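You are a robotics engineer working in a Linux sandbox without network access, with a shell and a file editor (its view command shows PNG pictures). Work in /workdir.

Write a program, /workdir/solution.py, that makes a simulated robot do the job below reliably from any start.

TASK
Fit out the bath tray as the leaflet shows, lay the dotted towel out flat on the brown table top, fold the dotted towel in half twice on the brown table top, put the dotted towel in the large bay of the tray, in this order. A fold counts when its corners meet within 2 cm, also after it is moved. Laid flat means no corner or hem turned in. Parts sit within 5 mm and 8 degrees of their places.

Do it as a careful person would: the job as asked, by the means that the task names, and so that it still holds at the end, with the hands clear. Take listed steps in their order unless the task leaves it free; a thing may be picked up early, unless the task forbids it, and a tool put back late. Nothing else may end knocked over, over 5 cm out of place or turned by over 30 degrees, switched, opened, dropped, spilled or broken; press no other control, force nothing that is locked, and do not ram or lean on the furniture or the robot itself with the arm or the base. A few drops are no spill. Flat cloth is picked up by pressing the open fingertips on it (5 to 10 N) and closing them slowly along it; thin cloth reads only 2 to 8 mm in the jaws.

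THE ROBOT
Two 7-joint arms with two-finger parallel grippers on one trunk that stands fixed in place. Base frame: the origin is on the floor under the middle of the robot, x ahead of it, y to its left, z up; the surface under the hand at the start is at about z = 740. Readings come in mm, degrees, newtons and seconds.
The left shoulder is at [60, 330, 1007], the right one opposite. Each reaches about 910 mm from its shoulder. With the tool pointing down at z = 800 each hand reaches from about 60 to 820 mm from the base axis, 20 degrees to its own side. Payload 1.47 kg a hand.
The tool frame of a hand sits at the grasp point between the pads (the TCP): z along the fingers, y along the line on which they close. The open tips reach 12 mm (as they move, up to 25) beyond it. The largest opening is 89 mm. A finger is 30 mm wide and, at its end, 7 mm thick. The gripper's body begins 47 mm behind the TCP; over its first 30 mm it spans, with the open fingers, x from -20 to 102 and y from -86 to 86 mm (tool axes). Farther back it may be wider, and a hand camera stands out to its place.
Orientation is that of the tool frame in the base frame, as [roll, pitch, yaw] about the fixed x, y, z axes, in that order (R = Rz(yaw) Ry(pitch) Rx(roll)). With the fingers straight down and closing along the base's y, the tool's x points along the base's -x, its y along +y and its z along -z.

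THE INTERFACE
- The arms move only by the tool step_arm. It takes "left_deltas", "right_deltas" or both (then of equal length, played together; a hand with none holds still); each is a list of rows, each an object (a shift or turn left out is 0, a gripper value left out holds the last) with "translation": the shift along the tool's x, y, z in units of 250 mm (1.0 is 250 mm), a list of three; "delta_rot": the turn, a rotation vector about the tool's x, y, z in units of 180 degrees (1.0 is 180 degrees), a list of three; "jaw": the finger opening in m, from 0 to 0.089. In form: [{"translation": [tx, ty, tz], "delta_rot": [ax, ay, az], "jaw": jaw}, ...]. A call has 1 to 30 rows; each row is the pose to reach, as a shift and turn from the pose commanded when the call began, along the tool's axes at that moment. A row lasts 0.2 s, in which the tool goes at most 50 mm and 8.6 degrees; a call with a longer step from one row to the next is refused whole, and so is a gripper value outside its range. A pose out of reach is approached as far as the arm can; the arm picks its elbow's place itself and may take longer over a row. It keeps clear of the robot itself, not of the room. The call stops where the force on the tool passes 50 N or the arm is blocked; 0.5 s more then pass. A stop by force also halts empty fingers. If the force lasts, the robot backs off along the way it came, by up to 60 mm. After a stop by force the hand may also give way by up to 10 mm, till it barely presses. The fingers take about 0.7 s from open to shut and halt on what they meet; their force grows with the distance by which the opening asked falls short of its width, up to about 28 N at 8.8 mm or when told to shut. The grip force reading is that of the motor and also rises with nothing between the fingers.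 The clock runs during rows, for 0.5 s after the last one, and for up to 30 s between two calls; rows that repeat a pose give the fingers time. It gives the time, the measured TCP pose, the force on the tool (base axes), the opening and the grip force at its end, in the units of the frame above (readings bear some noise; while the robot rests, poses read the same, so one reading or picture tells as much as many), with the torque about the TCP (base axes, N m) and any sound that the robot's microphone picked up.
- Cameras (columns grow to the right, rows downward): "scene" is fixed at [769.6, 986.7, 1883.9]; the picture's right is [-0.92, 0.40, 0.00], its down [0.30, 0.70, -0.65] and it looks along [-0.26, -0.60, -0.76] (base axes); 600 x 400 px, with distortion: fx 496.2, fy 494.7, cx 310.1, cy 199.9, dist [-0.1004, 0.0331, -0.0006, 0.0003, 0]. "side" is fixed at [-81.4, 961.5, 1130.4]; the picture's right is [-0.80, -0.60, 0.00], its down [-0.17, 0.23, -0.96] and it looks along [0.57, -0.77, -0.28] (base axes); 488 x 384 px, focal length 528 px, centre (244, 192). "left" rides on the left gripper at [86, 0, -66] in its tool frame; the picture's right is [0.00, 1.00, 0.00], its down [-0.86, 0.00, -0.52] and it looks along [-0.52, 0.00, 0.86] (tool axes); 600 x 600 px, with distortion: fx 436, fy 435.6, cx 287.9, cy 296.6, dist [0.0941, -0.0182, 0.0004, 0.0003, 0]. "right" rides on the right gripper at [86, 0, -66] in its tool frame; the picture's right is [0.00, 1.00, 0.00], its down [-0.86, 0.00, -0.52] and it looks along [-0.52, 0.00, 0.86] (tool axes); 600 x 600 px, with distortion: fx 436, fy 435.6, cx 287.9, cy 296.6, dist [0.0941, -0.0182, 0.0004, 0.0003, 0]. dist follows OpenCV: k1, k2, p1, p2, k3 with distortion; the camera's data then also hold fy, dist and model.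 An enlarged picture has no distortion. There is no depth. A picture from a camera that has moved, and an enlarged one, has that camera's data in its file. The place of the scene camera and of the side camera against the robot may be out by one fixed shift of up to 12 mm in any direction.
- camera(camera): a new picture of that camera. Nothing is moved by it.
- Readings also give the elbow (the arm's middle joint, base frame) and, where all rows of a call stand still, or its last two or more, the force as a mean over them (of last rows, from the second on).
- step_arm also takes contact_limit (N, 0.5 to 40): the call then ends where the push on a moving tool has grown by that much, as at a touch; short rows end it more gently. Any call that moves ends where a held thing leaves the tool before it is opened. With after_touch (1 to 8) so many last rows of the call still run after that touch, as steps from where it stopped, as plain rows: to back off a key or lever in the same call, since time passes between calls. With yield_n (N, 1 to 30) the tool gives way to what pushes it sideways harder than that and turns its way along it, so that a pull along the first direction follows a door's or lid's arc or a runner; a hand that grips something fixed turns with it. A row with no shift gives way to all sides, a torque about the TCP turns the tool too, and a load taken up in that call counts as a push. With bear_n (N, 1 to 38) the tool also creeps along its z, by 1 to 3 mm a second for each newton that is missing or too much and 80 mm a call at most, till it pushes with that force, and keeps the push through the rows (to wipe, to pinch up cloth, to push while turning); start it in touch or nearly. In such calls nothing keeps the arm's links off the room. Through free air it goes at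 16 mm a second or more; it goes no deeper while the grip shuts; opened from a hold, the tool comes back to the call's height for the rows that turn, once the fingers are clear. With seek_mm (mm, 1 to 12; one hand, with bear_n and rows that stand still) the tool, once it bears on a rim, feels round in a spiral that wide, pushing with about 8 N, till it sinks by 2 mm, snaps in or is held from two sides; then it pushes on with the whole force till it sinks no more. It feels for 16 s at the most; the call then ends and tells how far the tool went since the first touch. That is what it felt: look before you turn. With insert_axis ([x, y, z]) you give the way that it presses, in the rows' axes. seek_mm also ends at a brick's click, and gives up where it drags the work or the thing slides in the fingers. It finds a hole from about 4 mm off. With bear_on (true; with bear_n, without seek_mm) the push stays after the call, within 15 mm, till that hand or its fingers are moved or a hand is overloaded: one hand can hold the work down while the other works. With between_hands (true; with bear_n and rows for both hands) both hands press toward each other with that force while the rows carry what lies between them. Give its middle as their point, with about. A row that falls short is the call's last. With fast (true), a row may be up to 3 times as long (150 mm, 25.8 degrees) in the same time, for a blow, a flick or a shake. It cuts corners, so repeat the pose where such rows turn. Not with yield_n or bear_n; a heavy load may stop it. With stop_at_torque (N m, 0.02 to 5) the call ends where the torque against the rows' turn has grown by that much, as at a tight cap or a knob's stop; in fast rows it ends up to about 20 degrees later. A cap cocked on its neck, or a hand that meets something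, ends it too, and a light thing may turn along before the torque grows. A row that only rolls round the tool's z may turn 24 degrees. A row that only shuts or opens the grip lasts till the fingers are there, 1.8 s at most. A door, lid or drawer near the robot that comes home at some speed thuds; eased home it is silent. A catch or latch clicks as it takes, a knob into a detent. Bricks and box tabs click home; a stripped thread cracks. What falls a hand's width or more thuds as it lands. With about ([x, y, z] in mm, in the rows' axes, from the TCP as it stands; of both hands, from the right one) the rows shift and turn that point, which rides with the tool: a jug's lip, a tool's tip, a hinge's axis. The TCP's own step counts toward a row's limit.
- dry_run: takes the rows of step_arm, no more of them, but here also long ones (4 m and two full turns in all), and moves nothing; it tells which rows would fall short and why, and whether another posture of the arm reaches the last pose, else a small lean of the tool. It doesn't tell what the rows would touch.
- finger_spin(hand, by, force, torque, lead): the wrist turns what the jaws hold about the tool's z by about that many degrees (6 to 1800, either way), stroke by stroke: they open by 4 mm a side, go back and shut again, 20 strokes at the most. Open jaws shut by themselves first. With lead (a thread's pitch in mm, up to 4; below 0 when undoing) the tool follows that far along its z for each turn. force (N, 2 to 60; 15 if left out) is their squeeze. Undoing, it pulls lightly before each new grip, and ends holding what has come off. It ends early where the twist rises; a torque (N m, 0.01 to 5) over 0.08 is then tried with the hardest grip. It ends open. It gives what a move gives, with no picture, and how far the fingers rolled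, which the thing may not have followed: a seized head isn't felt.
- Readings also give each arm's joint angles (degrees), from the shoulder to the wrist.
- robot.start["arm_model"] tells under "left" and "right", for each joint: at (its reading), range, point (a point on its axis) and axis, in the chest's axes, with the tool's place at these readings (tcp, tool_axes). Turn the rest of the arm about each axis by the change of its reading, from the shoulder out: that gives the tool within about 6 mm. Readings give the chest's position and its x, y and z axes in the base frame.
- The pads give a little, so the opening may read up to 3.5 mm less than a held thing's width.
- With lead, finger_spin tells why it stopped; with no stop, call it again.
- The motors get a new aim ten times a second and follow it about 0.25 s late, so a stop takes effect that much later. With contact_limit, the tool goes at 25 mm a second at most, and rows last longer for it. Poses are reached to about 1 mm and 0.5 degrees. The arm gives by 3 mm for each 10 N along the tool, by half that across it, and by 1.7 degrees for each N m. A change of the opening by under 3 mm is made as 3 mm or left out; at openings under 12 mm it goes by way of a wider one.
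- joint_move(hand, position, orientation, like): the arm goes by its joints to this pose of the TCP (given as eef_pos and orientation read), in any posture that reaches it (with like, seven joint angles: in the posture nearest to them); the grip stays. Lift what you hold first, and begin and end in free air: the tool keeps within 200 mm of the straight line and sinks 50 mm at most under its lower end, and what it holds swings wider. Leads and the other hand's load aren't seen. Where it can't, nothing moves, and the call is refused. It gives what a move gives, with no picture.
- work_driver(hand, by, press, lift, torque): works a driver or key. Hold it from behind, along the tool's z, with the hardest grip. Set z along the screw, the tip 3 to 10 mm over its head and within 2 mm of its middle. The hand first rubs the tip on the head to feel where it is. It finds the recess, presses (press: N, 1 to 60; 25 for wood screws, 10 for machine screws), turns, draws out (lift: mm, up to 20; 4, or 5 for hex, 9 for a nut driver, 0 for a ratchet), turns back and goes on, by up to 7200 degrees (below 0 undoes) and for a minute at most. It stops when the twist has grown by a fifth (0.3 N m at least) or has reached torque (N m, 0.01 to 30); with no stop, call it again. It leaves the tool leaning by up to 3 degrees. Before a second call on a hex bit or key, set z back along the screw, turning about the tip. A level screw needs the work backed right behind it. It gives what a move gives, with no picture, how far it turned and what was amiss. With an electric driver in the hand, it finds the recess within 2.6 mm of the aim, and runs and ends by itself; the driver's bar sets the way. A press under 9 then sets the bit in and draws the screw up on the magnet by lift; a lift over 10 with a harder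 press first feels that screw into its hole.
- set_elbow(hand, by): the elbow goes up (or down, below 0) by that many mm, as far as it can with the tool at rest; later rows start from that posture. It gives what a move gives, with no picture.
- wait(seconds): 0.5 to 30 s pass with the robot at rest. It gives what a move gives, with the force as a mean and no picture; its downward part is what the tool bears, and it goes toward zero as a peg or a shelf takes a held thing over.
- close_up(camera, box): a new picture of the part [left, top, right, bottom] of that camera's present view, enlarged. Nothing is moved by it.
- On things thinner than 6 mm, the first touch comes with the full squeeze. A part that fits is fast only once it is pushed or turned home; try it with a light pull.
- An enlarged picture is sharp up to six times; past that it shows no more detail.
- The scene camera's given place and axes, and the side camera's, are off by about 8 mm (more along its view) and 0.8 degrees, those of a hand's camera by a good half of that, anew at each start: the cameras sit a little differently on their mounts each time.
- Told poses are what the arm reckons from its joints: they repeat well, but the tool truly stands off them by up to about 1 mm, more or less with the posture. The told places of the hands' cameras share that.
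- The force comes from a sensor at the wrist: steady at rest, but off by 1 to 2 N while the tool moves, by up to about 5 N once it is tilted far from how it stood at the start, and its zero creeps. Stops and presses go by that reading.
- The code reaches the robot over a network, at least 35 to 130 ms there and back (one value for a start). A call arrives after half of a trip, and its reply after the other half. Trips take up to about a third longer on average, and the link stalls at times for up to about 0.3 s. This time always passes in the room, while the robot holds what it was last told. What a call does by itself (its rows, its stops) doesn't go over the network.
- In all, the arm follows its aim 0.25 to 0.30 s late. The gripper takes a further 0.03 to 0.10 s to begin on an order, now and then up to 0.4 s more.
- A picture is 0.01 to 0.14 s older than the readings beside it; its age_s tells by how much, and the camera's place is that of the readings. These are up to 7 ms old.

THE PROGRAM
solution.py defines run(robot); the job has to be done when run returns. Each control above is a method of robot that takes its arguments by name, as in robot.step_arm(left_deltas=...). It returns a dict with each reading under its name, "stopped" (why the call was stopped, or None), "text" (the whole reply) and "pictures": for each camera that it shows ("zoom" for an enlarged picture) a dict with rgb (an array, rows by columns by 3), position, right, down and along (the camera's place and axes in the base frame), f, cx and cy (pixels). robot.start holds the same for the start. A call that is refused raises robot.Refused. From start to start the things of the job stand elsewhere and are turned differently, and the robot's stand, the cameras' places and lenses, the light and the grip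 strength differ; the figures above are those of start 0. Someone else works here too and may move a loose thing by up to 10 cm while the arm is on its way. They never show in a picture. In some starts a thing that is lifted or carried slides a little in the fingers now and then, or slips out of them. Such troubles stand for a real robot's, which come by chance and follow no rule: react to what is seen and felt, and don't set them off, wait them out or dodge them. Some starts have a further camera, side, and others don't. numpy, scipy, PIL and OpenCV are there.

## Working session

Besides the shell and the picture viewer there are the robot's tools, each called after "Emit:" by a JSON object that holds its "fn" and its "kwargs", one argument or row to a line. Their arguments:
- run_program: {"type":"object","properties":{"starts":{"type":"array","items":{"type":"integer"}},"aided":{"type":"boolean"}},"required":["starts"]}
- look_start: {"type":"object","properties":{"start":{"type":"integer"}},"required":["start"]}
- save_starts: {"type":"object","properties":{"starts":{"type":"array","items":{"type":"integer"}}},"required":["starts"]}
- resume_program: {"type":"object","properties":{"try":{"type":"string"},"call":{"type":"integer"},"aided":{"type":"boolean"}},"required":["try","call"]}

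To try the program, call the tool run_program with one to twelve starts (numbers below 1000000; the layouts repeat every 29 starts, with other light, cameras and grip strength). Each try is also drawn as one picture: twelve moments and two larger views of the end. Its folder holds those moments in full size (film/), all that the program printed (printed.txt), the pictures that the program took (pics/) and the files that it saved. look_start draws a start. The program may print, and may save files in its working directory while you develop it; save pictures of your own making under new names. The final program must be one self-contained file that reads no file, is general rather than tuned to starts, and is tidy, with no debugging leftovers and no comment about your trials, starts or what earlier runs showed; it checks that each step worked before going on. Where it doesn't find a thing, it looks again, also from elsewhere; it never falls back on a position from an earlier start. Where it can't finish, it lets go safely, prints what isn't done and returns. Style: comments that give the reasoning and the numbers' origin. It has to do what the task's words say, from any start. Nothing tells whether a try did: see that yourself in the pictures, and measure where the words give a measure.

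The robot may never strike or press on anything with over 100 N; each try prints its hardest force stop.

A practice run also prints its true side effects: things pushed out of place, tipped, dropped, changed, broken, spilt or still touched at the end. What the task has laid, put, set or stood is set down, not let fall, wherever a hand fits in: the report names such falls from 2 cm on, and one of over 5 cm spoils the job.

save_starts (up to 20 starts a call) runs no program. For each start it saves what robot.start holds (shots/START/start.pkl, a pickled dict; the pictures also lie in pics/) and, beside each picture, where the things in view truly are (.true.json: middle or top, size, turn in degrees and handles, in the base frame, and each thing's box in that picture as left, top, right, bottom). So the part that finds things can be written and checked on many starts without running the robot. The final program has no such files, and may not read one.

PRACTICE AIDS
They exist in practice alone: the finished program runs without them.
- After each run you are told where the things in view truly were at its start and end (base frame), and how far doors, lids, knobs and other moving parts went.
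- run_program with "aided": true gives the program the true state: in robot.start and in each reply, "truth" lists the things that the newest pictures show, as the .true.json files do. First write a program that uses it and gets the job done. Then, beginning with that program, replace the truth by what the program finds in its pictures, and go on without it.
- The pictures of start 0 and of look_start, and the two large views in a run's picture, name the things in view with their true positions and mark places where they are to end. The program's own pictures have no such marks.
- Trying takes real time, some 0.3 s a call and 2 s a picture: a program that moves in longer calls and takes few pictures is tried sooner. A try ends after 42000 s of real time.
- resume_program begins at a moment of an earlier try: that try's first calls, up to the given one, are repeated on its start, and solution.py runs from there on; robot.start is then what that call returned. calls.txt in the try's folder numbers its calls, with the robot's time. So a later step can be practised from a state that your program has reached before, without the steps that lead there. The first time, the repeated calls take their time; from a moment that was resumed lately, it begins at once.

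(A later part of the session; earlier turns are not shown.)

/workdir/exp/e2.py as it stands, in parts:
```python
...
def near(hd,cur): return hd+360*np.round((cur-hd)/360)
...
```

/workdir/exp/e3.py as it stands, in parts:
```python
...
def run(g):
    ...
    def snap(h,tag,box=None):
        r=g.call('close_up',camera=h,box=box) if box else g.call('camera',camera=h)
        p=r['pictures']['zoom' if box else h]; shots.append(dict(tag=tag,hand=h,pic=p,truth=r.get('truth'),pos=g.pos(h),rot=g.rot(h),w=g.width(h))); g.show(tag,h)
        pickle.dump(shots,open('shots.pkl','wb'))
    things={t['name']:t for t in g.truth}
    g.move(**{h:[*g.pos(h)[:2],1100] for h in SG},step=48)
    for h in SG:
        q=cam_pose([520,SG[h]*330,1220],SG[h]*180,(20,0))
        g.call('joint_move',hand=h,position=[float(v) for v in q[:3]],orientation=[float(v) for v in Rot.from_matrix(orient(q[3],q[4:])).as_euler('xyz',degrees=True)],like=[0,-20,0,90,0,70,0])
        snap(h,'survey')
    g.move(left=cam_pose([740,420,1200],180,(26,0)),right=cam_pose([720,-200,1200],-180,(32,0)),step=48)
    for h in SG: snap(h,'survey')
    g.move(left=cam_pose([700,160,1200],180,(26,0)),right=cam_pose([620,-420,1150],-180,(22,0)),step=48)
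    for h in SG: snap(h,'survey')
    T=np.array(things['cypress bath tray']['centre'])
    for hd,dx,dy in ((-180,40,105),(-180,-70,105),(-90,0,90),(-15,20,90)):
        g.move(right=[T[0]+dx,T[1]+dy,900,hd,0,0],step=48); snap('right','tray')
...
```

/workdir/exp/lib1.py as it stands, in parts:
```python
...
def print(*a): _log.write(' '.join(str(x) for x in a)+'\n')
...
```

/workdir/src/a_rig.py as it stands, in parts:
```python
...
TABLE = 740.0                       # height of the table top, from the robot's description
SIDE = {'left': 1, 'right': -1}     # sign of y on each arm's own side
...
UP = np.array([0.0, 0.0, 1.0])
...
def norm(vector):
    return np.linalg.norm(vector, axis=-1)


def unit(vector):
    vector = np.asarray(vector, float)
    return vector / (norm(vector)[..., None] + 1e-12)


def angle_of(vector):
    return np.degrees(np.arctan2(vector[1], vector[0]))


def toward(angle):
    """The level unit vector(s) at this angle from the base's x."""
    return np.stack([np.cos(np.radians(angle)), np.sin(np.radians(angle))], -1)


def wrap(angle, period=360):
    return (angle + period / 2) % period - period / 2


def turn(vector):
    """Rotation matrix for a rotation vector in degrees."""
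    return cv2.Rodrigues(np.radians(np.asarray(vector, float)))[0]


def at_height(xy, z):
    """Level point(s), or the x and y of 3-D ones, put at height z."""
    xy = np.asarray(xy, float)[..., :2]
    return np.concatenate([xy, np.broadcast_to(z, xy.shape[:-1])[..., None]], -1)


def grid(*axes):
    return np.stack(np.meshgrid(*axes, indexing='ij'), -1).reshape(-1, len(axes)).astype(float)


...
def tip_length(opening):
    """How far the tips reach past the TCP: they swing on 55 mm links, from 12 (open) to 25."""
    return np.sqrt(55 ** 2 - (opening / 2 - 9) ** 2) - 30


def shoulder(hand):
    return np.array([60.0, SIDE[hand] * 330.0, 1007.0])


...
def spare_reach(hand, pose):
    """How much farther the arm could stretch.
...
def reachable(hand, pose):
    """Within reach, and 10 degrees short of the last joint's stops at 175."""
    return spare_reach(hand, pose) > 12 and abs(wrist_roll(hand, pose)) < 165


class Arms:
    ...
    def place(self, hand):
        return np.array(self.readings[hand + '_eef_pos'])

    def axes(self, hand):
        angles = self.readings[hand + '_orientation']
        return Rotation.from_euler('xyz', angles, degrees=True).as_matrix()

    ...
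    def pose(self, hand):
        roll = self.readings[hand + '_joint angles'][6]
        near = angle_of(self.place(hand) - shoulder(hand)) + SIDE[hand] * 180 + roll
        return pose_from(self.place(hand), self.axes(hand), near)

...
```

```bash
cd /workdir; python3 - <<'E'
s=open('src/a_rig.py').read()
s=s.replace("+ SIDE[hand] * 180 + roll","+ SIDE[hand] * (180 + roll)")
s=s.replace('''    """Within reach, and 10 degrees short of the last joint's stops at 175."""
    return spare_reach(hand, pose) > 12 and''','''    """Neither stretched out nor folded up, and 10 degrees short of the last joint's stops."""
    return 12 < spare_reach(hand, pose) < 505 and''')
open('src/a_rig.py','w').write(s)
E
cat > src/b_models.py <<'E'


# ---------------------------------------------------------------------------------------------
# The rigid things
#
# Each shape has its origin at its middle, x along its length and z up. Sizes were measured in
# pictures. A tint is log(red / green), log(blue / green) and the least log(green), all taken
# against the table's, which cancels a camera's colour cast.
# ---------------------------------------------------------------------------------------------

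WHITE = (-0.20, 0.12, 0.25)


def line(start, end, spacing=4.0):
    """Edge samples [x, y, z, direction] along a straight edge, clear of its ends."""
    start, end = np.array(start, float), np.array(end, float)
    count = max(int(norm(end - start) / spacing), 1)
    share = (np.arange(count)[:, None] + 1) / (count + 1)
    return np.hstack([start + share * (end - start), np.tile(unit(end - start), (count, 1))])


def rectangle(x0, x1, y0, y1, z, spacing=4.0):
    ring = [(x0, y0, z), (x1, y0, z), (x1, y1, z), (x0, y1, z)]
    return np.vstack([line(ring[k - 1], ring[k], spacing) for k in range(4)])


def circle(x, z, radius):
    angles = np.arange(0, 360, 15)
    return np.hstack([at_height(radius * toward(angles) + [x, 0], z),
                      at_height(toward(angles + 90), 0)])


def block_edges(block):
    (x0, y0, z0), (x1, y1, z1) = block
    posts = [line((x, y, z0), (x, y, z1)) for x in (x0, x1) for y in (y0, y1)]
    return np.vstack([rectangle(x0, x1, y0, y1, z0), rectangle(x0, x1, y0, y1, z1), *posts])


class Solid:
    """A shape made of square blocks, each given by its lowest and highest corner."""

    def __init__(self, name, size, tint, edges, blocks=(), period=180):
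        self.name, self.size, self.tint = name, np.array(size, float), tint
        self.edges, self.blocks, self.period = np.vstack(edges), np.array(blocks, float), period
        self.skin = grid(*[np.linspace(-s / 2, s / 2, int(s / 10) + 2) for s in size])
        self.skin = self.skin[(abs(self.skin) > self.size / 2 - 0.1).any(1)]

    def edges_from(self, eye):
        """The edge samples that no block hides from this eye point."""
        points = self.edges[:, :3]
        free = np.ones(len(points), bool)
        for low, high in self.blocks:
            walls = (np.array([low + 0.2, high - 0.2])[:, None] - points) / (eye - points + 1e-9)
            free &= walls.max(0).min(1) < np.maximum(walls.min(0).max(1), 0)
        return self.edges[free]


def bridge(name, length, plate, leg, tint, marks):
    """A plate 52 wide on two end legs, 50 high in all."""
    end, under = length / 2, 25 - plate
    blocks = [((-end, -26, under), (end, 26, 25)), ((-end, -26, -25), (leg - end, 26, under)),
              ((end - leg, -26, -25), (end, 26, under))]
    return Solid(name, (length, 52, 50), tint, [*map(block_edges, blocks), *marks], blocks)


class Bottle:
    """A round body with a sloping shoulder and a narrower cap."""
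    size = np.array([32.0, 32.0, 90.0])
    period = 0
    profile = ((-45, 16), (21, 16), (31, 10.5), (45, 10.5))     # height and radius

    def __init__(self, name, tint):
        self.name, self.tint = name, tint
        heights = np.linspace(-45, 45, 12)
        radii = np.interp(heights, *zip(*self.profile))
        self.skin = np.vstack([circle(0, z, radius)[::2, :3] for z, radius in zip(heights, radii)])

    def edges_from(self, eye):
        """The outline as seen from this eye point, and the rim of the end that faces it."""
        foot, shoulder_top, neck, top = self.profile
        edges = []
        for (z0, radius), (z1, _) in ((foot, shoulder_top), (neck, top)):
            graze = np.degrees(np.arccos(min(radius / (norm(eye[:2]) + 1e-9), 1)))
            if graze > 40:
                for side in radius * toward(angle_of(eye) + np.array([-graze, graze])):
                    edges.append(line((*side, z0), (*side, z1)))
        for z, radius in (foot, top):
            rim = circle(0, z, radius)
            edges.append(rim if eye[2] / z > 1 else rim[rim[:, :2] @ eye[:2] > radius ** 2])
        return np.vstack(edges)


HOLE_PITCH = 48.4
STAND = bridge('bottle stand', 149, 12, 8, None,
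               [circle(k * HOLE_PITCH, 25, 16.8) for k in (-1, 0, 1)])
DISH = bridge('soap dish', 87, 14, 7, (-0.40, 0.42, -1.5), [rectangle(-32.5, 32.5, -20, 20, 25)])
SOAP_BLOCK = ((-31.2, -18.7, -12), (31.2, 18.7, 12))    # a little small, for its rounded edges
SOAP = Solid('soap', (63, 38, 26), (-0.10, -0.35, 0.2), [block_edges(SOAP_BLOCK)], [SOAP_BLOCK])
GREEN = Bottle('green bottle', (-0.52, -0.19, -0.7))
PLAIN = Bottle('white bottle', WHITE)
ORANGE = Bottle('orange bottle', (0.18, -0.62, -0.4))

# The bays as x0, x1, y0, y1 in the tray's axes.
LONG_BAY, SMALL_BAY = (-28.3, 122.5, 81, 135), (-122.5, -34.3, 81, 135)
LARGE_BAY = (-122.5, 122.5, -135, 75)
TRAY = Solid('tray', (261, 286, 42), (-0.09, -0.10, 0.0),
             [rectangle(*bay, 21, 6) for bay in
              ((-130.5, 130.5, -143, 143), LONG_BAY, SMALL_BAY, LARGE_BAY)], period=360)


class Thing:
    """A shape at a place; `score` is how well a picture bore that out, from 0 to 1."""

    def __init__(self, shape, centre, axes, score=0.0):
        self.shape, self.centre, self.axes = shape, np.array(centre, float), axes
        self.score = score

    @classmethod
    def on_table(cls, shape, xy, axes):
        return cls(shape, at_height(xy, TABLE + abs(axes[2]) @ shape.size / 2), axes)

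    @property
    def yaw(self):
        return angle_of(self.axes[:, 0])

    @property
    def skin(self):
        return self.world(self.shape.skin)

    def world(self, points):
        return self.centre + np.asarray(points) @ self.axes.T

    def local(self, points):
        return (points - self.centre) @ self.axes

    def moved(self, shift, spin=(0, 0, 0)):
        return Thing(self.shape, self.centre + shift, turn(spin) @ self.axes, self.score)
E
cat > src/c_vision.py <<'E'


# ---------------------------------------------------------------------------------------------
# Pictures
# ---------------------------------------------------------------------------------------------

LENS = np.array([86.0, 0.0, -66.0])     # the hand camera's place in the tool's axes


def tones(rgb):
    """log(red / green), log(blue / green) and log(green); the 8 tames the grain in the dark."""
    red, green, blue = np.moveaxis(np.log(np.maximum(rgb, 0) + 8), -1, 0)
    return np.stack([red - green, blue - green, green], -1)


def blur(image, sigma):
    return cv2.GaussianBlur(image.astype(np.float32), (0, 0), sigma)


def disc(radius):
    width = 2 * int(round(radius)) + 1
    return cv2.getStructuringElement(cv2.MORPH_ELLIPSE, (width, width))


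def fill_hull(mask, pixels, value):
    hull = cv2.convexHull(np.clip(np.round(pixels), -5000, 5000).astype(np.int32))
    cv2.fillConvexPoly(mask, hull, value)


def sample(image, pixels):
    """The image's values at these (column, row) places, which must have three dimensions."""
    pixels = pixels.astype(np.float32)
    return cv2.remap(image, pixels[..., 0], pixels[..., 1], cv2.INTER_LINEAR)


class Camera:
    """What is learnt about one hand's camera as the job goes on."""

    def __init__(self):
        self.mount = np.zeros(6)    # shift and turn from its told place, in its own axes
        self.table_tones = None


class View:
    """One hand-camera picture, with the hand's own fingers masked out."""

    def __init__(self, picture, camera, place, axes, opening):
        self.picture, self.camera = picture, camera
        self.rgb = picture['rgb'].astype(np.float32)
        self.told_axes = np.array([picture['right'], picture['down'], picture['along']]).T
        self.open_sight = np.zeros(self.rgb.shape[:2], np.uint8)
        self.open_sight[3:-3, 3:-3] = 255
        tip = tip_length(opening)
        finger = np.vstack([grid((-18, 18), (-2, 11), [tip + 3]),
                            grid((-20, 20), (-2, 42), [tip - 62])]) + [0, opening / 2, 0]
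        for side in (-1, 1):
            fill_hull(self.open_sight, self.project(place + finger * [1, side, 1] @ axes.T), 0)

    @property
    def eye(self):
        return self.picture['position'] + self.told_axes @ self.camera.mount[:3]

    def project(self, points):
        """Array indices (column, row) of points, by OpenCV's lens model."""
        lens = self.picture
        seen = (points - self.eye) @ (self.told_axes @ turn(self.camera.mount[3:]))
        x, y = np.moveaxis(seen[..., :2] / np.maximum(seen[..., 2:], 1), -1, 0)
        k1, k2, p1, p2 = lens.get('dist', [0] * 5)[:4]
        r2 = np.minimum(x * x + y * y, 2)   # farther out the polynomial would fold back
        gain = 1 + k1 * r2 + k2 * r2 * r2 + 2 * (p1 * y + p2 * x)
        return np.stack([lens['f'] * (x * gain + p2 * r2) + lens['cx'],
                         lens.get('fy', lens['f']) * (y * gain + p1 * r2) + lens['cy']], -1) - 0.5

    def sight(self, covers=()):
        """The part of the picture that neither the fingers nor these point clouds hide."""
        mask = self.open_sight.copy()
        for points in covers:
            fill_hull(mask, self.project(points), 0)
        return cv2.erode(mask, disc(3))

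    def pixel_size(self, point):
        return norm(point - self.eye) / self.picture['f']


class Plan:
    """A view redrawn from straight above, true to scale at height z; columns run along x."""

    def __init__(self, view, low, high, z, step, covers=()):
        self.view, self.low, self.z, self.step = view, np.array(low[:2], float), z, step
        x, y = np.meshgrid(np.arange(low[0], high[0], step), np.arange(low[1], high[1], step))
        self.xy = np.stack([x, y], -1)
        pixels = view.project(at_height(self.xy, z))
        coarser = step / view.pixel_size(at_height(view.eye, z))
        self.rgb = sample(blur(view.rgb, 0.35 * coarser) if coarser > 1.5 else view.rgb, pixels)
        self.seen = sample(view.sight(covers), pixels) == 255
        self.tones = tones(self.rgb) - view.camera.table_tones

    def likeness(self, tint):
        """From 0 to 1; the purer a tint, the more it varies with shade and gloss."""
        spread = 0.05 + 0.3 * norm(tint[:2])
        hue = np.exp(-0.5 * (norm(self.tones[..., :2] - tint[:2]) / spread) ** 2)
        return hue * np.clip((self.tones[..., 2] - tint[2]) / 0.2, 0, 1) * self.seen

    def edge_field(self):
        """Cosine and sine of twice each edge's normal, fading out below 3 % of contrast a cell.

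        Faint edges count nearly as much as stark ones: the stand is as brown as the table.
        """
        logs = blur(np.log(self.rgb + 8), 0.7)
        dy, dx = np.gradient(logs, axis=(0, 1))
        xx, yy, xy = (dx * dx).mean(-1), (dy * dy).mean(-1), (dx * dy).mean(-1)
        weight = self.seen / (xx + yy + 0.03 ** 2)
        return blur(np.stack([(xx - yy) * weight, 2 * xy * weight], -1), 0.7)

    def cast(self, points):
        """Where points at other heights appear on this plan, as (column, row)."""
        eye = self.view.eye
        shadows = eye + (points - eye) * ((self.z - eye[2]) / (points[..., 2:] - eye[2]))
        return (shadows[..., :2] - self.low) / self.step


# ---------------------------------------------------------------------------------------------
# Finding and measuring rigid things
# ---------------------------------------------------------------------------------------------

def visible_edges(view, thing, top_only=False):
    edges = thing.shape.edges_from(thing.local(view.eye))
    if top_only:
        heights = thing.world(edges[:, :3])[:, 2]
        return edges[heights > heights.max() - 8]
    return edges


def search(view, guess, radius, swing, step=None, covers=()):
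    """The best match of edges and tint within `radius` (in x and y) and `swing` of the guess.

    Only the top face keeps its look over a long way, so a wide search uses nothing else.
    """
    wide = np.max(radius) > 60
    shape = guess.shape
    step = step or max(view.pixel_size(guess.centre), 0.7)
    span = norm(guess.skin[:, :2] - guess.centre[:2]).max()
    z = guess.skin[:, 2].max() if wide else guess.centre[2]
    slant = norm((guess.centre - view.eye)[:2]) / (view.eye[2] - guess.skin[:, 2].max())
    half = int((span + 8 + (0 if wide else min(slant + 0.3, 2) * shape.size[2] * 0.6)) / step)
    margin = np.add(radius, (half + 0.5) * step)
    plan = Plan(view, guess.centre[:2] - margin, guess.centre[:2] + margin, z, step, covers)
    tinted = (plan.likeness(shape.tint) - 0.4) * plan.seen if shape.tint else 0 * plan.seen
    field = np.dstack([plan.edge_field(), tinted]).astype(np.float32)
    corner = (guess.centre[:2] - plan.low) / step - half
    # Turns so fine that the thing's ends are never more than about a cell and a half out.
    turns = np.linspace(-swing, swing, 2 * int(np.ceil(np.radians(swing) * span / step / 3)) + 1)
    best = Thing(shape, guess.centre, guess.axes, -1.0)
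    for spin in turns:
        trial = guess.moved(0, UP * spin)
        edges = visible_edges(view, trial, wide)
        cells = plan.cast(trial.world(edges[:, :3])) - corner
        runs = plan.cast(trial.world(edges[:, :3] + edges[:, 3:])) - corner - cells
        stamp = np.zeros((2 * half + 1, 2 * half + 1, 3), np.float32)
        columns, rows = np.clip(np.round(cells).astype(int), 0, 2 * half).T
        np.add.at(stamp, (rows, columns), at_height(-toward(2 * angle_of(runs.T)), 0) / len(rows))
        body = np.zeros(stamp.shape[:2], np.uint8)
        fill_hull(body, cells, 1)
        stamp[..., 2] = body / max(body.sum(), 1)
        _, score, _, spot = cv2.minMaxLoc(cv2.matchTemplate(field, stamp, cv2.TM_CCORR))
        if score > best.score:
            best = trial.moved(at_height((spot - corner) * step, 0))
            best.score = score
    return best


class Sighting:
    """Where a thing's edges really lie in a view, each sought within `reach` mm of its place."""

    def __init__(self, view, thing, reach, covers=()):
        self.view, self.thing = view, thing
        # Feet are blurred by their shadow, so a sharp top face is measured alone.
        edges = visible_edges(view, thing, thing.shape in (STAND, DISH) and thing.axes[2, 2] > 0.99)
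        points = thing.world(edges[:, :3])
        pixels = view.project(points)
        runs = unit(view.project(thing.world(edges[:, :3] + edges[:, 3:])) - pixels)
        normals = runs[:, ::-1] * [1, -1]
        span = max(reach / view.pixel_size(thing.centre), 2.0)
        steps = np.arange(-span - 1.5, span + 1.6, 0.5)
        probes = pixels[:, None] + steps[:, None] * normals[:, None]
        profile = np.mean([sample(view.rgb, probes + k * runs[:, None]) for k in range(-3, 4)], 0)
        contrast = (profile[:, 4:] - profile[:, :-4]) / (profile.mean(1, keepdims=True) + 8)
        contrast, steps = norm(contrast) / np.sqrt(3), steps[2:-2]
        peak = (contrast * np.exp(-0.5 * (steps / span) ** 2))[:, 1:-1].argmax(1) + 1
        before, top, after = (contrast[np.arange(len(peak)), peak + k] for k in (-1, 0, 1))
        fine = (after - before) / np.maximum(2 * top - before - after, 1e-6) / 4
        in_sight = sample(view.sight(covers), pixels[None])[0] == 255
        good = in_sight & (top > 0.04) & (abs(fine) < 0.7)
        self.expected = in_sight.sum()
        self.share_in_sight = in_sight.mean()
        self.points, self.normals = edges[good, :3], normals[good]
        self.pixels = (pixels + (steps[peak] + fine)[:, None] * normals)[good]

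    def misses(self, thing):
        """How many pixels each edge would be off if the thing stood so."""
        return ((self.view.project(thing.world(self.points)) - self.pixels) * self.normals).sum(1)


RESTING = (30, 30, 1e-3, 1e-3, 1e-3, 10)    # how far x, y, z and the three turns may be out


def adjust(sightings, things, freedom=RESTING, camera=None):
    """Fit the things, and a camera's mount if given, to all sightings at once."""
    mount_spread = np.array([4, 4, 4, 0.4, 0.4, 0.4])       # from the robot's description

    def placed(values):
        changes = values[6:].reshape(-1, 6) * freedom
        return {thing.shape: thing.moved(change[:3], change[3:])
                for thing, change in zip(things, changes)}

    def errors(values):
        if camera:
            camera.mount = values[:6] * mount_spread
        trial = placed(values)
        misses = np.concatenate([each.misses(trial[each.thing.shape]) for each in sightings])
        # An edge more than a pixel off is most likely another edge, and counts ever less.
        return np.concatenate([np.sign(misses) * np.sqrt(np.log1p((misses / 0.7) ** 2)), values])

    start = np.zeros(6 + 6 * len(things))
    if camera:
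        start[:6] = camera.mount / mount_spread
    values = least_squares(errors, start, x_scale='jac', diff_step=None, max_nfev=20).x
    errors(values)
    return list(placed(values).values())


def measure(view, thing, freedom=RESTING, covers=()):
    """Refine a close guess; the score is the share of its visible edges that then fit."""
    for reach in (2.0, 1.0):
        sighting = Sighting(view, thing, reach, covers)
        thing, = adjust([sighting], [thing], freedom)
    slack = max(1.0, 0.5 / view.pixel_size(thing.centre))
    thing.score = (abs(sighting.misses(thing)) < slack).sum() / max(sighting.expected, 25)
    return thing
E
cat > tools/vload.py <<'E'
import pickle,glob,time,sys,os
src=''.join(open(f).read() for f in sorted(glob.glob('/workdir/src/[a-y]_*.py')))
open('/tmp/all_src.py','w').write(src)
exec(compile(src,'/tmp/all_src.py','exec'))
from PIL import Image
NAMES={'bottle stand':STAND,'blue soap dish':DISH,'yuzu soap':SOAP,'small body wash bottle':GREEN,'small conditioner bottle':PLAIN,'small shampoo bottle':ORANGE,'cypress bath tray':TRAY}
def true_things(truth):
    return {NAMES[t['name']]:Thing(NAMES[t['name']],t['centre'],turn(UP*(t['yaw']+90))) for t in truth if t['name'] in NAMES}
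def load(d):
    S=[s for s in pickle.load(open(d+'/shots.pkl','rb')) if any(s['pic'].get('dist',[0]))]
    cams={h:Camera() for h in SIDE}; V=[]; T={}; raw={}
    for s in S:
        v=View(s['pic'],cams[s['hand']],s['pos'],s['rot'],s['w']); v.tag=s['tag']; V.append(v)
        if v.camera.table_tones is None: v.camera.table_tones=np.median(tones(v.rgb[:360]).reshape(-1,3),0)
        T.update(true_things(s['truth'])); raw.update({t['name']:t for t in s['truth']})
    return V,T,raw
def draw(view,things,scale=1):
    im=cv2.resize(view.rgb.astype(np.uint8),None,fx=scale,fy=scale,interpolation=cv2.INTER_CUBIC)
    cs,_=cv2.findContours(view.open_sight,cv2.RETR_LIST,cv2.CHAIN_APPROX_NONE)
    cv2.drawContours(im,[c*scale for c in cs],-1,(255,0,255),1)
    for t in things:
        for p in view.project(t.world(visible_edges(view,t)[:,:3])):
            cv2.circle(im,tuple(int(round(k)) for k in (p+.5)*scale-.5),1,(255,0,0),-1)
    return im
def tile(ims,cols,f,w=None):
    if w: ims=[cv2.resize(i,(w,w*i.shape[0]//i.shape[1]),interpolation=cv2.INTER_AREA) for i in ims]
    H=max(i.shape[0] for i in ims); W=max(i.shape[1] for i in ims)
    ims=[np.pad(i,((0,H-i.shape[0]),(0,W-i.shape[1]),(0,0))) for i in ims]
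    while len(ims)%cols: ims.append(ims[0]*0)
    Image.fromarray(np.vstack([np.hstack(ims[k:k+cols]) for k in range(0,len(ims),cols)])).save(f)
E
cat > /tmp/t1.py <<'E'
exec(open('/workdir/tools/vload.py').read())
np.set_printoptions(precision=2,suppress=True,linewidth=200)
for d in sorted(glob.glob('runs/006_*')):
    V,T,raw=load(d); t0=time.time()
    tray=search(V[1],Thing.on_table(TRAY,(500,-350),np.eye(3)),200,180,step=3); s0=tray.score
    sight=[]
    for v in [V[1]]+V[6:10]:
        seen=measure(v,search(v,tray,12,2)); 
        sight.append(Sighting(v,seen,2.5)); tray,=adjust(sight,[tray],camera=v.camera)
        sight=[Sighting(s.view,tray,1.2) for s in sight]; tray,=adjust(sight,[tray],camera=v.camera)
    each=[measure(v,tray) for v in V[6:10]]
    print(d[-7:],f'{s0:.2f}',tray.centre-T[TRAY].centre,f'{tray.yaw:.2f}',v.camera.mount,np.array([np.std(s.misses(tray)) for s in sight]),np.array([e.score for e in each]),np.array([norm(e.centre-tray.centre) for e in each]),f'{time.time()-t0:.1f}s')
tile([draw(v,[tray]) for v in [V[1]]+V[6:10]],3,'/tmp/v/a.png',500)
E
python3 /tmp/t1.py
```

```text
start10 1.17 [ 0.11  0.1  -0.  ] 0.03 [ 1.63 -5.63 -6.72 -0.01  0.06  0.33] [0.42 0.36 0.37 0.41 0.33] [0.92 0.97 0.97 1.  ] [0.04 0.09 0.05 0.17] 2.8s
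start14 1.24 [-0.13  0.31 -0.  ] -0.02 [ 5.65  0.27  3.46  0.41 -0.26  0.05] [0.24 0.36 0.47 0.55 0.43] [0.96 0.87 0.93 0.97] [0.14 0.28 0.05 0.2 ] 2.8s
start17 0.91 [ 0.65 -0.49  0.  ] 0.08 [-3.36 -1.64 -7.78  0.4  -0.24 -0.23] [0.23 0.49 0.41 0.34 0.48] [0.97 0.95 0.98 0.95] [0.3  0.05 0.17 0.11] 2.8s
_start2 1.11 [-0.06 -0.03  0.  ] 0.03 [-1.14  0.48 -0.99 -0.13  0.01 -0.03] [0.23 0.36 0.4  0.35 0.35] [0.99 0.98 0.97 1.  ] [0.1  0.06 0.11 0.09] 2.8s
start20 1.22 [-0.42 -0.09 -0.  ] -0.09 [-3.7  -2.91 -7.09  0.3   0.35  0.13] [0.22 0.58 0.45 0.33 0.37] [0.9  0.96 0.99 0.98] [0.2  0.14 0.03 0.01] 2.8s
start21 0.71 [-0.21  1.03 -0.  ] 0.00 [-3.6   1.67 -0.08  0.11 -0.02 -0.49] [0.28 0.42 0.43 0.45 0.5 ] [0.96 0.91 0.95 0.93] [0.25 0.01 0.1  0.03] 2.9s
start23 0.89 [-0.43  0.26 -0.  ] -0.18 [ 3.64  1.08  0.12 -0.05 -0.22  0.24] [0.27 0.39 0.41 0.32 0.53] [0.95 0.97 1.   0.91] [0.1  0.09 0.09 0.06] 2.9s
start24 0.92 [-0.32  0.98 -0.  ] 0.06 [2.72 5.24 3.95 0.35 0.21 0.09] [0.25 0.41 0.47 0.53 0.5 ] [0.94 0.96 0.96 0.97] [0.07 0.19 0.16 0.33] 3.1s
start26 1.15 [ 0.   -0.07  0.  ] -0.19 [-2.79 -1.27  3.72  0.12  0.4   0.33] [0.2  0.42 0.53 0.6  0.61] [0.98 0.94 0.98 0.95] [0.03 0.11 0.2  0.53] 3.0s
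_start4 0.81 [ 0.21 -0.04 -0.  ] -0.23 [ 0.14  4.13  3.03 -0.65  0.26  0.15] [0.27 0.36 0.39 0.31 0.4 ] [0.97 0.95 0.99 0.97] [0.05 0.04 0.05 0.1 ] 2.9s
_start7 0.83 [ 1.27  0.5  -0.  ] 0.36 [ 3.34  0.13  1.2  -0.3  -0.53 -0.7 ] [0.28 0.5  0.45 0.47 0.43] [0.97 0.95 0.96 0.95] [0.18 0.06 0.2  0.1 ] 2.9s
_start9 0.86 [ 0.61  1.13 -0.  ] -0.03 [ 4.05  0.58 -5.89  0.17 -0.38  0.06] [0.21 0.47 0.7  0.39 0.38] [0.92 0.84 0.97 0.98] [0.07 0.19 0.05 0.02] 3.0s
```

View /tmp/v/a.png

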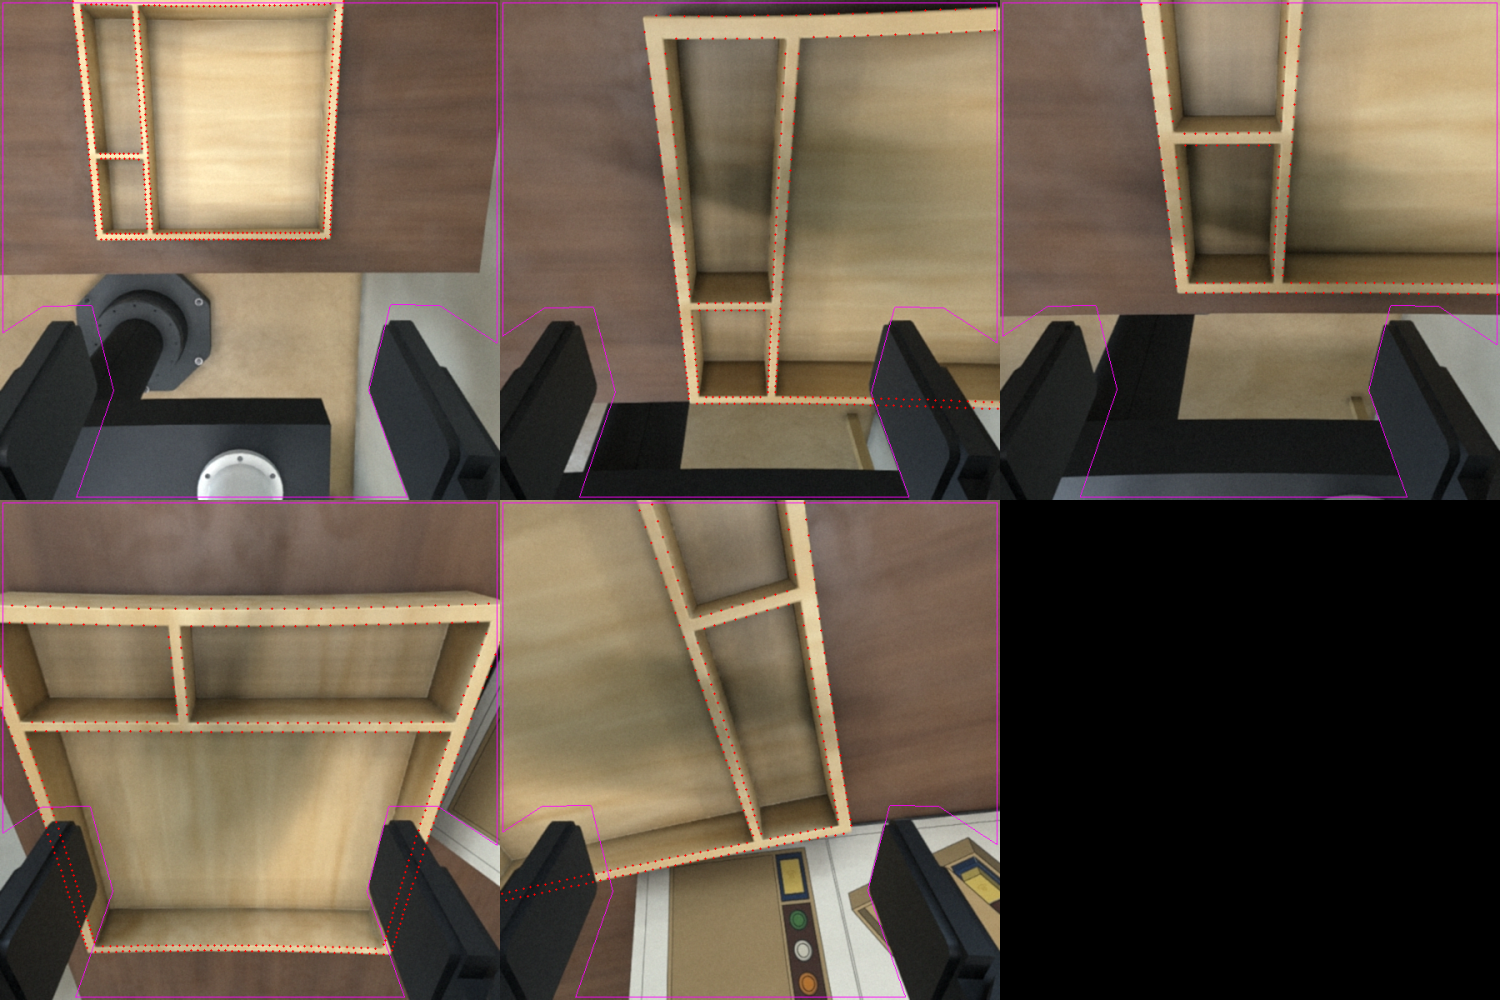

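```bash
cd /workdir; wc -l src/* tools/*; cat > /tmp/t2.py <<'E'
exec(open('/workdir/tools/vload.py').read())
ims=[]
for d in sorted(glob.glob('runs/006_*'))[:12:2]:
    V,T,raw=load(d); L=raw['leaflet']; a=L['yaw']+90; c=np.array(L['centre'][:2])
    for v in (V[3],V[4]):
        im=v.rgb.astype(np.uint8).copy()
        E=np.vstack([rectangle(-96.5,96.5,-210,210,0,8),line((-96.5,-210,0),(38,-210,265),8),line((-96.5,210,0),(38,210,265),8),line((38,-210,265),(38,210,265),8)])[:,:3]
        for p in v.project(E@turn(UP*a).T+[*c,740]): cv2.circle(im,tuple(int(round(k)) for k in np.clip(p,-999,999)),2,(255,0,0),-1)
        ims.append(im)
tile(ims,4,'/tmp/v/a.png',380)
E
python3 /tmp/t2.py
```

```text
  213 src/a_rig.py
  137 src/b_models.py
  239 src/c_vision.py
   13 tools/brief.py
   14 tools/sheet.py
   30 tools/vload.py
  646 total
```

View /tmp/v/a.png

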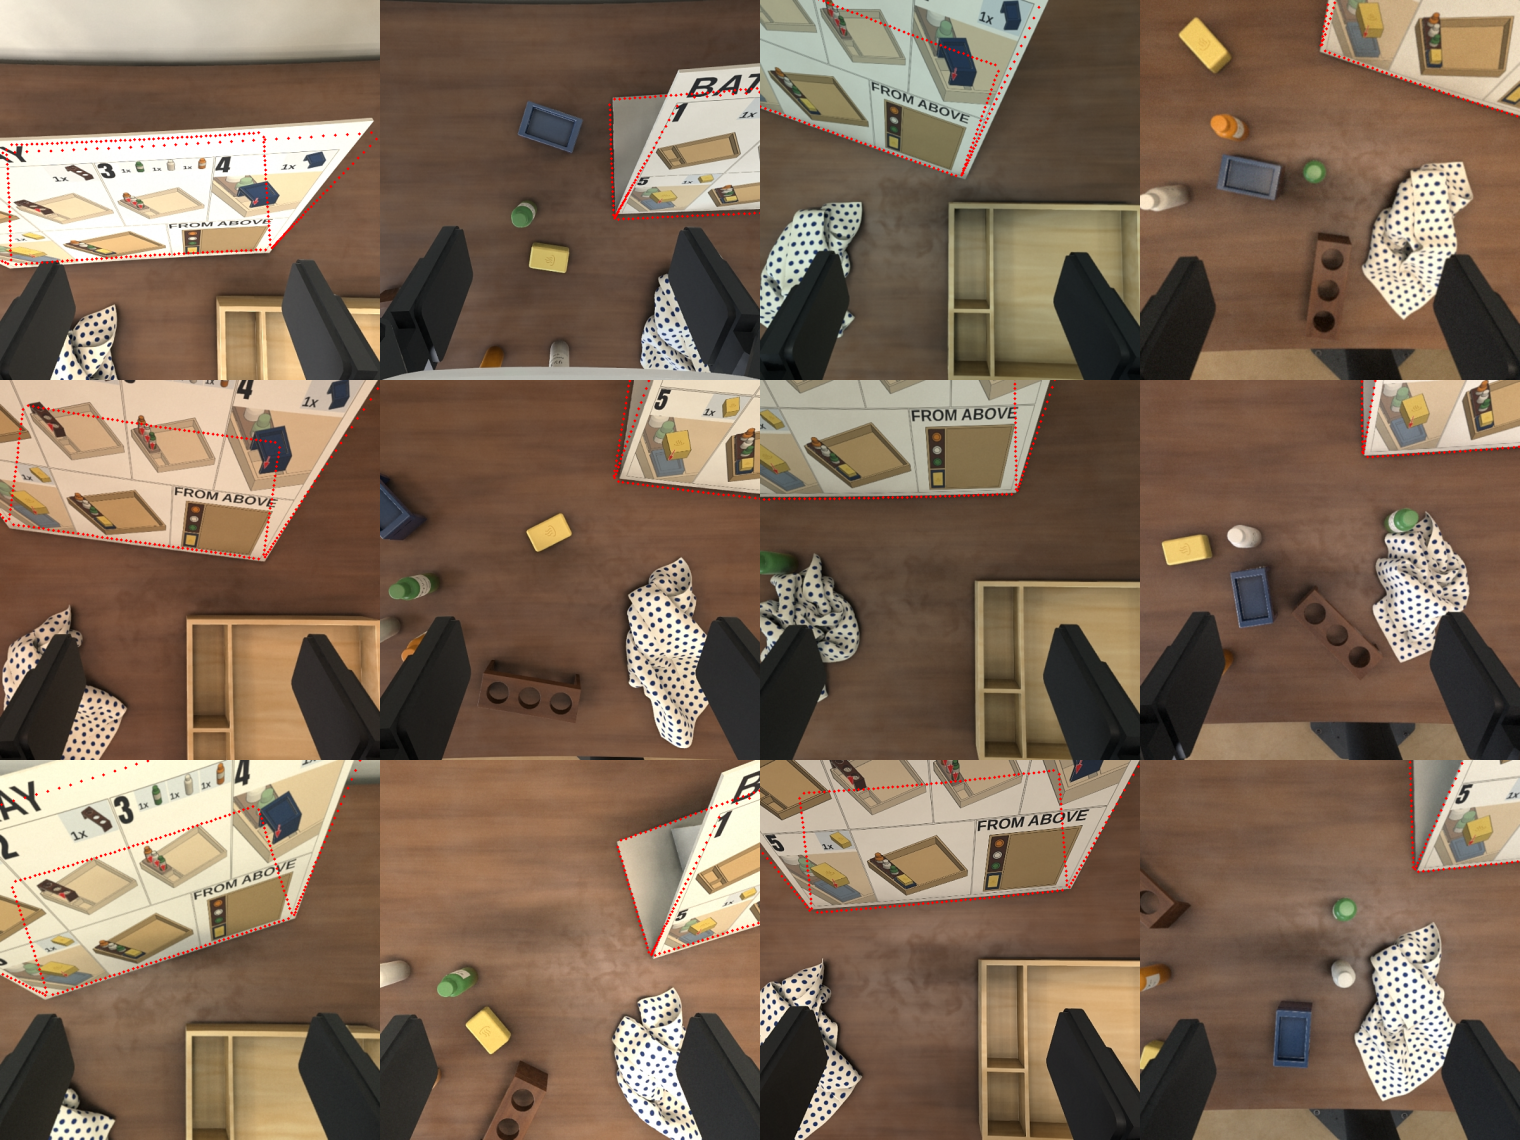

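```bash
cd /workdir; cat > /tmp/t3.py <<'E'
exec(open('/workdir/tools/vload.py').read())
import json
rows=[]
for s in sorted(int(d) for d in os.listdir('shots')):
    st=pickle.load(open(f'shots/{s}/start.pkl','rb'))
    for h in SIDE:
        p=st['pictures'][h]; R=Rotation.from_euler('xyz',st[h+'_orientation'],degrees=True).as_matrix()
        c=(np.array(p['position'])-st[h+'_eef_pos'])@R; a=np.array(p['along'])@R
        rows.append([s,*c,np.degrees(np.arctan2(-a[0],a[2])),np.degrees(a[1]),p['f'],p['cx'],p['cy'],*p['dist'][:2],p['rgb'].shape[0],*st[h+'_orientation'][:2],abs(st[h+'_orientation'][2]),st[h+'_eef_pos'][2],st[h+'_joint angles'][6]])
rows=np.array(rows); np.set_printoptions(precision=2,suppress=True,linewidth=200)
print(np.percentile(rows,[0,10,50,90,100],axis=0)); print(rows[rows[:,0]==10])
R=[]
for s in range(29):
    th={}
    for f in glob.glob(f'shots/{s}/pics/*.true.json'):
        for t in json.load(open(f))['things']: th[t['name']]=t
    for k,t in true_things(th.values()).items():
        if k is not TRAY:
            d=t.centre-shoulder('left'); R.append((round(norm(d[:2])),s,k.name,t.centre[:2].tolist(),round(wrap(t.yaw-angle_of(d),180))))
for r in sorted(R)[-16:]+sorted(R)[:3]: print(r)
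E
python3 /tmp/t3.py
```

```text
[[   0.     83.4    -0.55  -66.     31.03   -0.17  436.    287.9   296.6     0.09   -0.02  600.   -180.     -0.2   179.8   983.1  -165.9 ]
 [   3.     86.2    -0.4   -65.87   31.08   -0.08  436.    287.9   296.6     0.09   -0.02  600.   -180.      0.    179.9   993.87 -154.03]
 [  16.5    86.4    -0.    -65.7    31.14   -0.01  436.    287.9   296.6     0.09   -0.02  600.    179.9     0.    179.9  1040.3  -139.65]
 [  30.     86.8     0.35  -65.4    31.22    0.06  436.    287.9   296.6     0.09   -0.02  600.    180.      0.1   180.   1089.73  139.73]
 [  59.     87.59    0.65  -59.9    31.28    0.16  436.    287.9   296.6     0.09   -0.02  600.    180.      0.2   180.   1092.7   167.1 ]]
[[  10.     83.4     0.3   -59.9    31.19    0.01  436.    287.9   296.6     0.09   -0.02  600.    180.      0.    180.   1024.    139.6 ]
 [  10.     86.5    -0.05  -65.5    31.22   -0.05  436.    287.9   296.6     0.09   -0.02  600.   -180.      0.    179.9  1061.2  -139.  ]]
(702, 20, 'soap dish', [754.0, 434.0], 32)
(703, 19, 'white bottle', [756.0, 428.0], -86)
(715, 13, 'soap', [709.0, 31.0], -3)
(716, 7, 'bottle stand', [767.0, 445.0], 36)
(723, 11, 'orange bottle', [782.0, 295.0], 17)
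(726, 11, 'white bottle', [763.0, 149.0], -42)
(728, 23, 'green bottle', [731.0, 47.0], -49)
(738, 12, 'green bottle', [796.0, 383.0], 12)
(741, 5, 'soap dish', [787.0, 185.0], 80)
(745, 22, 'white bottle', [804.0, 296.0], 69)
(751, 8, 'soap', [811.0, 355.0], -25)
(755, 21, 'soap dish', [790.0, 138.0], 85)
(767, 6, 'soap', [787.0, 86.0], -88)
(770, 24, 'soap dish', [818.0, 467.0], 89)
(802, 24, 'orange bottle', [861.0, 359.0], 70)
(822, 17, 'soap', [882.0, 335.0], 41)
(216, 2, 'orange bottle', [240.0, 450.0], -81)
(268, 16, 'bottle stand', [327.0, 305.0], 60)
(295, 27, 'green bottle', [355.0, 343.0], -59)
```

```bash
cd /workdir; python3 - <<'E'
s=open('src/c_vision.py').read()
s=s.replace("self.open_sight[3:-3, 3:-3] = 255","self.open_sight[3:-25, 3:-3] = 255      # the palm may show in the lowest rows")
s=s.replace(", diff_step=None","")
open('src/c_vision.py','w').write(s)
E
cat > src/d_scene.py <<'E'


def clearest(view, shape, rests, covers, near=None):
    """The best match in this view for a part that lies on the table in one of these ways."""
    middle, radius = (view.eye[:2], 380) if near is None else (near[:2], 150)
    found = []
    for rest in rests:
        guess = Thing.on_table(shape, middle, rest)
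        swing = shape.period / 2 if abs(rest[2, 2]) > 0.99 else 180
        if shape.tint is None:
            found.append(search(view, guess, radius - 70, swing, 1.6, covers))
            continue
        plan = Plan(view, middle - radius, middle + radius, guess.centre[2], 2, covers)
        patches = blur(plan.likeness(shape.tint) * ~dotted_ground(plan), 4)
        for _ in range(3):
            _, peak, _, spot = cv2.minMaxLoc(patches)
            if peak > 0.25:
                guess = Thing.on_table(shape, plan.xy[spot[::-1]], rest)
                found.append(search(view, guess, 45, swing, 1.3, covers))
                cv2.circle(patches, spot, 25, 0, -1)
    found = sorted(found, key=lambda thing: -thing.score)[:3]
    found = [confirm(view, thing, 6, covers) for thing in found]
    return max(found, key=lambda thing: thing.score, default=None)


def confirm(view, guess, radius, covers=(), freedom=RESTING):
    """Measure a thing that is about where it is thought to be; tint counts toward the score."""
    thing = search(view, guess, radius, 4 if guess.shape.period else 0, covers=covers)
    thing = measure(view, thing, freedom, covers)
    if thing.shape.tint:
        reach = thing.shape.size.max() * 1.2
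        plan = Plan(view, thing.centre - reach, thing.centre + reach, thing.centre[2], 2, covers)
        body = np.zeros(plan.seen.shape, np.uint8)
        fill_hull(body, plan.cast(thing.skin), 1)
        body = (body > 0) & plan.seen
        tinted = (plan.likeness(thing.shape.tint) * ~dotted_ground(plan))[body].sum()
        thing.score *= min(tinted / (0.3 * body.sum() + 1), 1)
    return thing


def dots_of(plan):
    """Mask of the towel's navy dots: round, some 6.5 across, and set in white."""
    red = plan.tones[..., 0] + plan.tones[..., 2]
    ground = cv2.morphologyEx(red.astype(np.float32), cv2.MORPH_CLOSE, disc(5.5 / plan.step))
    dark = ((ground - red > 0.55) & (ground > -0.3) & plan.seen).astype(np.uint8)
    count, labels, stats, _ = cv2.connectedComponentsWithStats(dark, connectivity=4)
    cells = np.maximum(stats[:, cv2.CC_STAT_AREA], 1)
    blueness = np.bincount(labels.ravel(), (plan.tones[..., 1] - plan.tones[..., 0]).ravel(), count)
    good = (cells * plan.step ** 2 > 6) & (cells * plan.step ** 2 < 160) & (blueness / cells > 0.5)
    return good[labels] & (dark > 0)


def dotted_ground(plan):
    """Where dots lie thick, as only on the towel: they cover a sixth of it."""
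    return blur(dots_of(plan), 9 / plan.step) > 0.06


def find_leaflet(views, covers):
    """Points on the leaflet, a 420 wide board that leans back from a foot plate 193 deep.

    It is found by its lower edge: white with print behind it, and bare table in front of it
    and beside it.
    """
    step, half = 3.0, 90
    field = 0
    for view in views:
        plan = Plan(view, (200, -800), (1250, 650), TABLE + 2, step, covers)
        white = plan.likeness(WHITE)
        bare = (abs(plan.tones[..., 2]) < 0.5) * (1 - white)
        contrast = abs(plan.tones[..., 2] - blur(plan.tones[..., 2], 2))
        printed = np.minimum(blur(contrast > 0.1, 5) / 0.15, 1)
        field = field + np.dstack([white - 0.3, bare - 0.6, printed - 0.5, plan.seen]
                                  ) * plan.seen[..., None]
    field = (field[..., :3] / np.maximum(field[..., 3:], 1)).astype(np.float32)
    cells = np.stack(np.meshgrid(*[np.arange(-half, half + 1) * step] * 2), -1)
    best = (0.3, None, None)
    for yaw in np.arange(-36, 37, 1.5):
        back, aside = cells @ toward(yaw), abs(cells @ toward(yaw + 90))
        zones = [(back > 0) & (back < 9) & (aside < 210),
                 (back < 0) & (back > -9) & (aside < 210)
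                 | (abs(back) < 9) & (aside > 213) & (aside < 260),
                 (back > 10) & (back < 80) & (aside < 200)]
        stamp = np.dstack([zone / zone.sum() for zone in zones]).astype(np.float32)
        _, score, _, spot = cv2.minMaxLoc(cv2.matchTemplate(field, stamp, cv2.TM_CCORR))
        if score > best[0]:
            best = (score, plan.low + np.add(spot, half) * step, yaw)
    _, foot, yaw = best
    if foot is None:
        return None
    share, across = grid(np.linspace(0, 1, 22), np.linspace(-212, 212, 30)).T
    board = np.stack([share * 155, across, share * 265], 1)
    plate = np.stack([share * 193, across, 0 * share], 1)
    return np.vstack([board, plate]) @ turn(UP * yaw).T + at_height(foot, TABLE)


def find_table_edge(views, farthest):
    """x of the table's near edge: the last long, straight edge across, short of `farthest`."""
    votes, seen = 0, 0
    for view in views:
        plan = Plan(view, (120, -480), (farthest, 480), TABLE, 2)
        votes = votes + cv2.dilate(plan.edge_field()[..., 0], np.ones((1, 3), np.uint8)).sum(0)
        seen = seen + plan.seen.sum(0)
    votes = votes / np.maximum(seen, 100)
    if votes.max() < 0.2:
        return None
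    return plan.xy[0, np.flatnonzero(votes > 0.65 * votes.max())[-1], 0] - 2
E
cat > /tmp/t4.py <<'E'
exec(open('/workdir/tools/vload.py').read())
np.set_printoptions(precision=2,suppress=True,linewidth=200)
for d in sorted(glob.glob('runs/006_*')):
    V,T,raw=load(d); t0=time.time(); L=raw['leaflet']
    P=find_leaflet(V[:5],[T[TRAY].skin]); a=L['yaw']+90; foot=np.array(L['centre'][:2])-96.5*toward(a)
    e=find_table_edge(V[:2],T[TRAY].centre[0]-155)
    out=f"{d[-7:]} leaf {None if P is None else (np.round(P[:30].mean(0)[:2]-foot),round(angle_of(P[29]-P[0])-90-a))} edge {e and e-(raw['brown table top']['top'][0]-345)} {time.time()-t0:.1f}s"
    for sh in (STAND,GREEN,PLAIN,ORANGE,DISH,SOAP):
        out+=' |'+sh.name[:2]
        for v in V[0:5:2]:
            t=clearest(v,sh,[np.eye(3)],[P,T[TRAY].skin])
            out+=' -' if t is None else f' {t.score:.2f}'[0:5].replace('0.','.')+(f':{norm(t.centre-T[sh].centre):.0f}' if norm(t.centre-T[sh].centre)<20 else 'X')
    print(out,f'{time.time()-t0:.0f}s')
E
python3 /tmp/t4.py
```

```text
start10 leaf (array([-3.,  1.]), -3) edge 13.0 0.7s |bo .46:13 .30X .30X |gr .84:2 .57:12 .70:12 |wh .74:11 .05X .64X |or .68:11 - - |so .33X .74:6 .63:7 |so .67X - .57:13 7s
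start14 leaf (array([0., 5.]), -2) edge 5.0 0.7s |bo .85:6 .63X .88:7 |gr .82:6 .24:9 .81:7 |wh .33X .68:6 .68:6 |or .82:6 .79:6 .82:6 |so .92:6 .91:8 .11X |so .97:6 .65X 1.00:7 7s
start17 leaf (array([-2., -3.]), 1) edge -7.0 0.7s |bo .86:3 .34X .88:5 |gr .87:3 .82:2 .81:5 |wh .92:4 .86:4 .82:6 |or - .89:3 .85:5 |so .60:4 .61:4 .84:5 |so - .91:5 .83:6 7s
_start2 leaf (array([ -1., -12.]), 0) edge -3.0 0.7s |bo .89:4 .98:3 .50X |gr .83:3 - - |wh .89:5 .04X .11X |or .71:4 .39X - |so .91:6 .73:4 .36:6 |so .83:4 .86:2 - 7s
start20 leaf (array([-5.,  3.]), 1) edge -5.0 0.7s |bo .92:9 .37X .91:8 |gr .85:7 .84:7 .81:6 |wh .92:7 .89:8 .52X |or .78:6 .89:8 .32X |so .43X .75:8 .82:7 |so .50:10 .87:10 .91:8 7s
start21 leaf (array([ 3., 68.]), 1) edge -1.0 0.6s |bo .84:6 .33X .78:6 |gr .68:4 .83:8 .72:6 |wh .38X .05X .75X |or .90:2 .89:5 .34X |so .38X .50:6 .65:3 |so .73:4 .81:6 .91:5 6s
start23 leaf (array([1., 0.]), 0) edge -1.0 0.7s |bo .61:1 .30X .66:5 |gr - - .70:2 |wh .40X .32X .88:6 |or .73:2 .76:5 .24X |so .64:3 .66:3 .89:7 |so .74:5 .78:4 .82:8 7s
start24 leaf (array([2., 5.]), 0) edge -1.0 0.7s |bo .82:5 .87:3 .37X |gr .90:6 .78:4 - |wh .77:5 .84:4 .81:2 |or - .99:6 .81:4 |so .35X .96:5 .04:17 |so .68:7 .71:7 .89:4 7s
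start26 leaf (array([ 1., -7.]), 0) edge -7.0 0.6s |bo .85:3 .35X .72:9 |gr .81:2 .77:5 .80:7 |wh .95:3 .93:4 .80:5 |or .92:4 .91:10 .22X |so .68:5 .86:8 - |so .79:1 .82:7 .78:7 6s
_start4 leaf (array([13., -8.]), 0) edge 1.0 0.7s |bo .83:2 .28X .52:4 |gr .72:4 .82:4 .74:7 |wh .75:3 .07X .79:3 |or .81:5 .75:4 .74:7 |so .90:3 .94:0 .82:4 |so .83:3 .92:2 .83:5 7s
_start7 leaf (array([3., 0.]), 0) edge -3.0 0.6s |bo .40X .91:4 .42X |gr - .48:2 .70:3 |wh .90:6 .10X .81:5 |or .93:2 .93:5 - |so .59X .13X .94:4 |so .60:3 .84:5 - 6s
_start9 leaf (array([ 3., -2.]), 2) edge -3.0 0.6s |bo .95:3 .61:3 .87:1 |gr .75:3 - .80:4 |wh .85:1 .87:4 .12X |or .85:4 .27X .81:3 |so .44X .84:2 .00X |so .83:2 .96:2 - 6s
```

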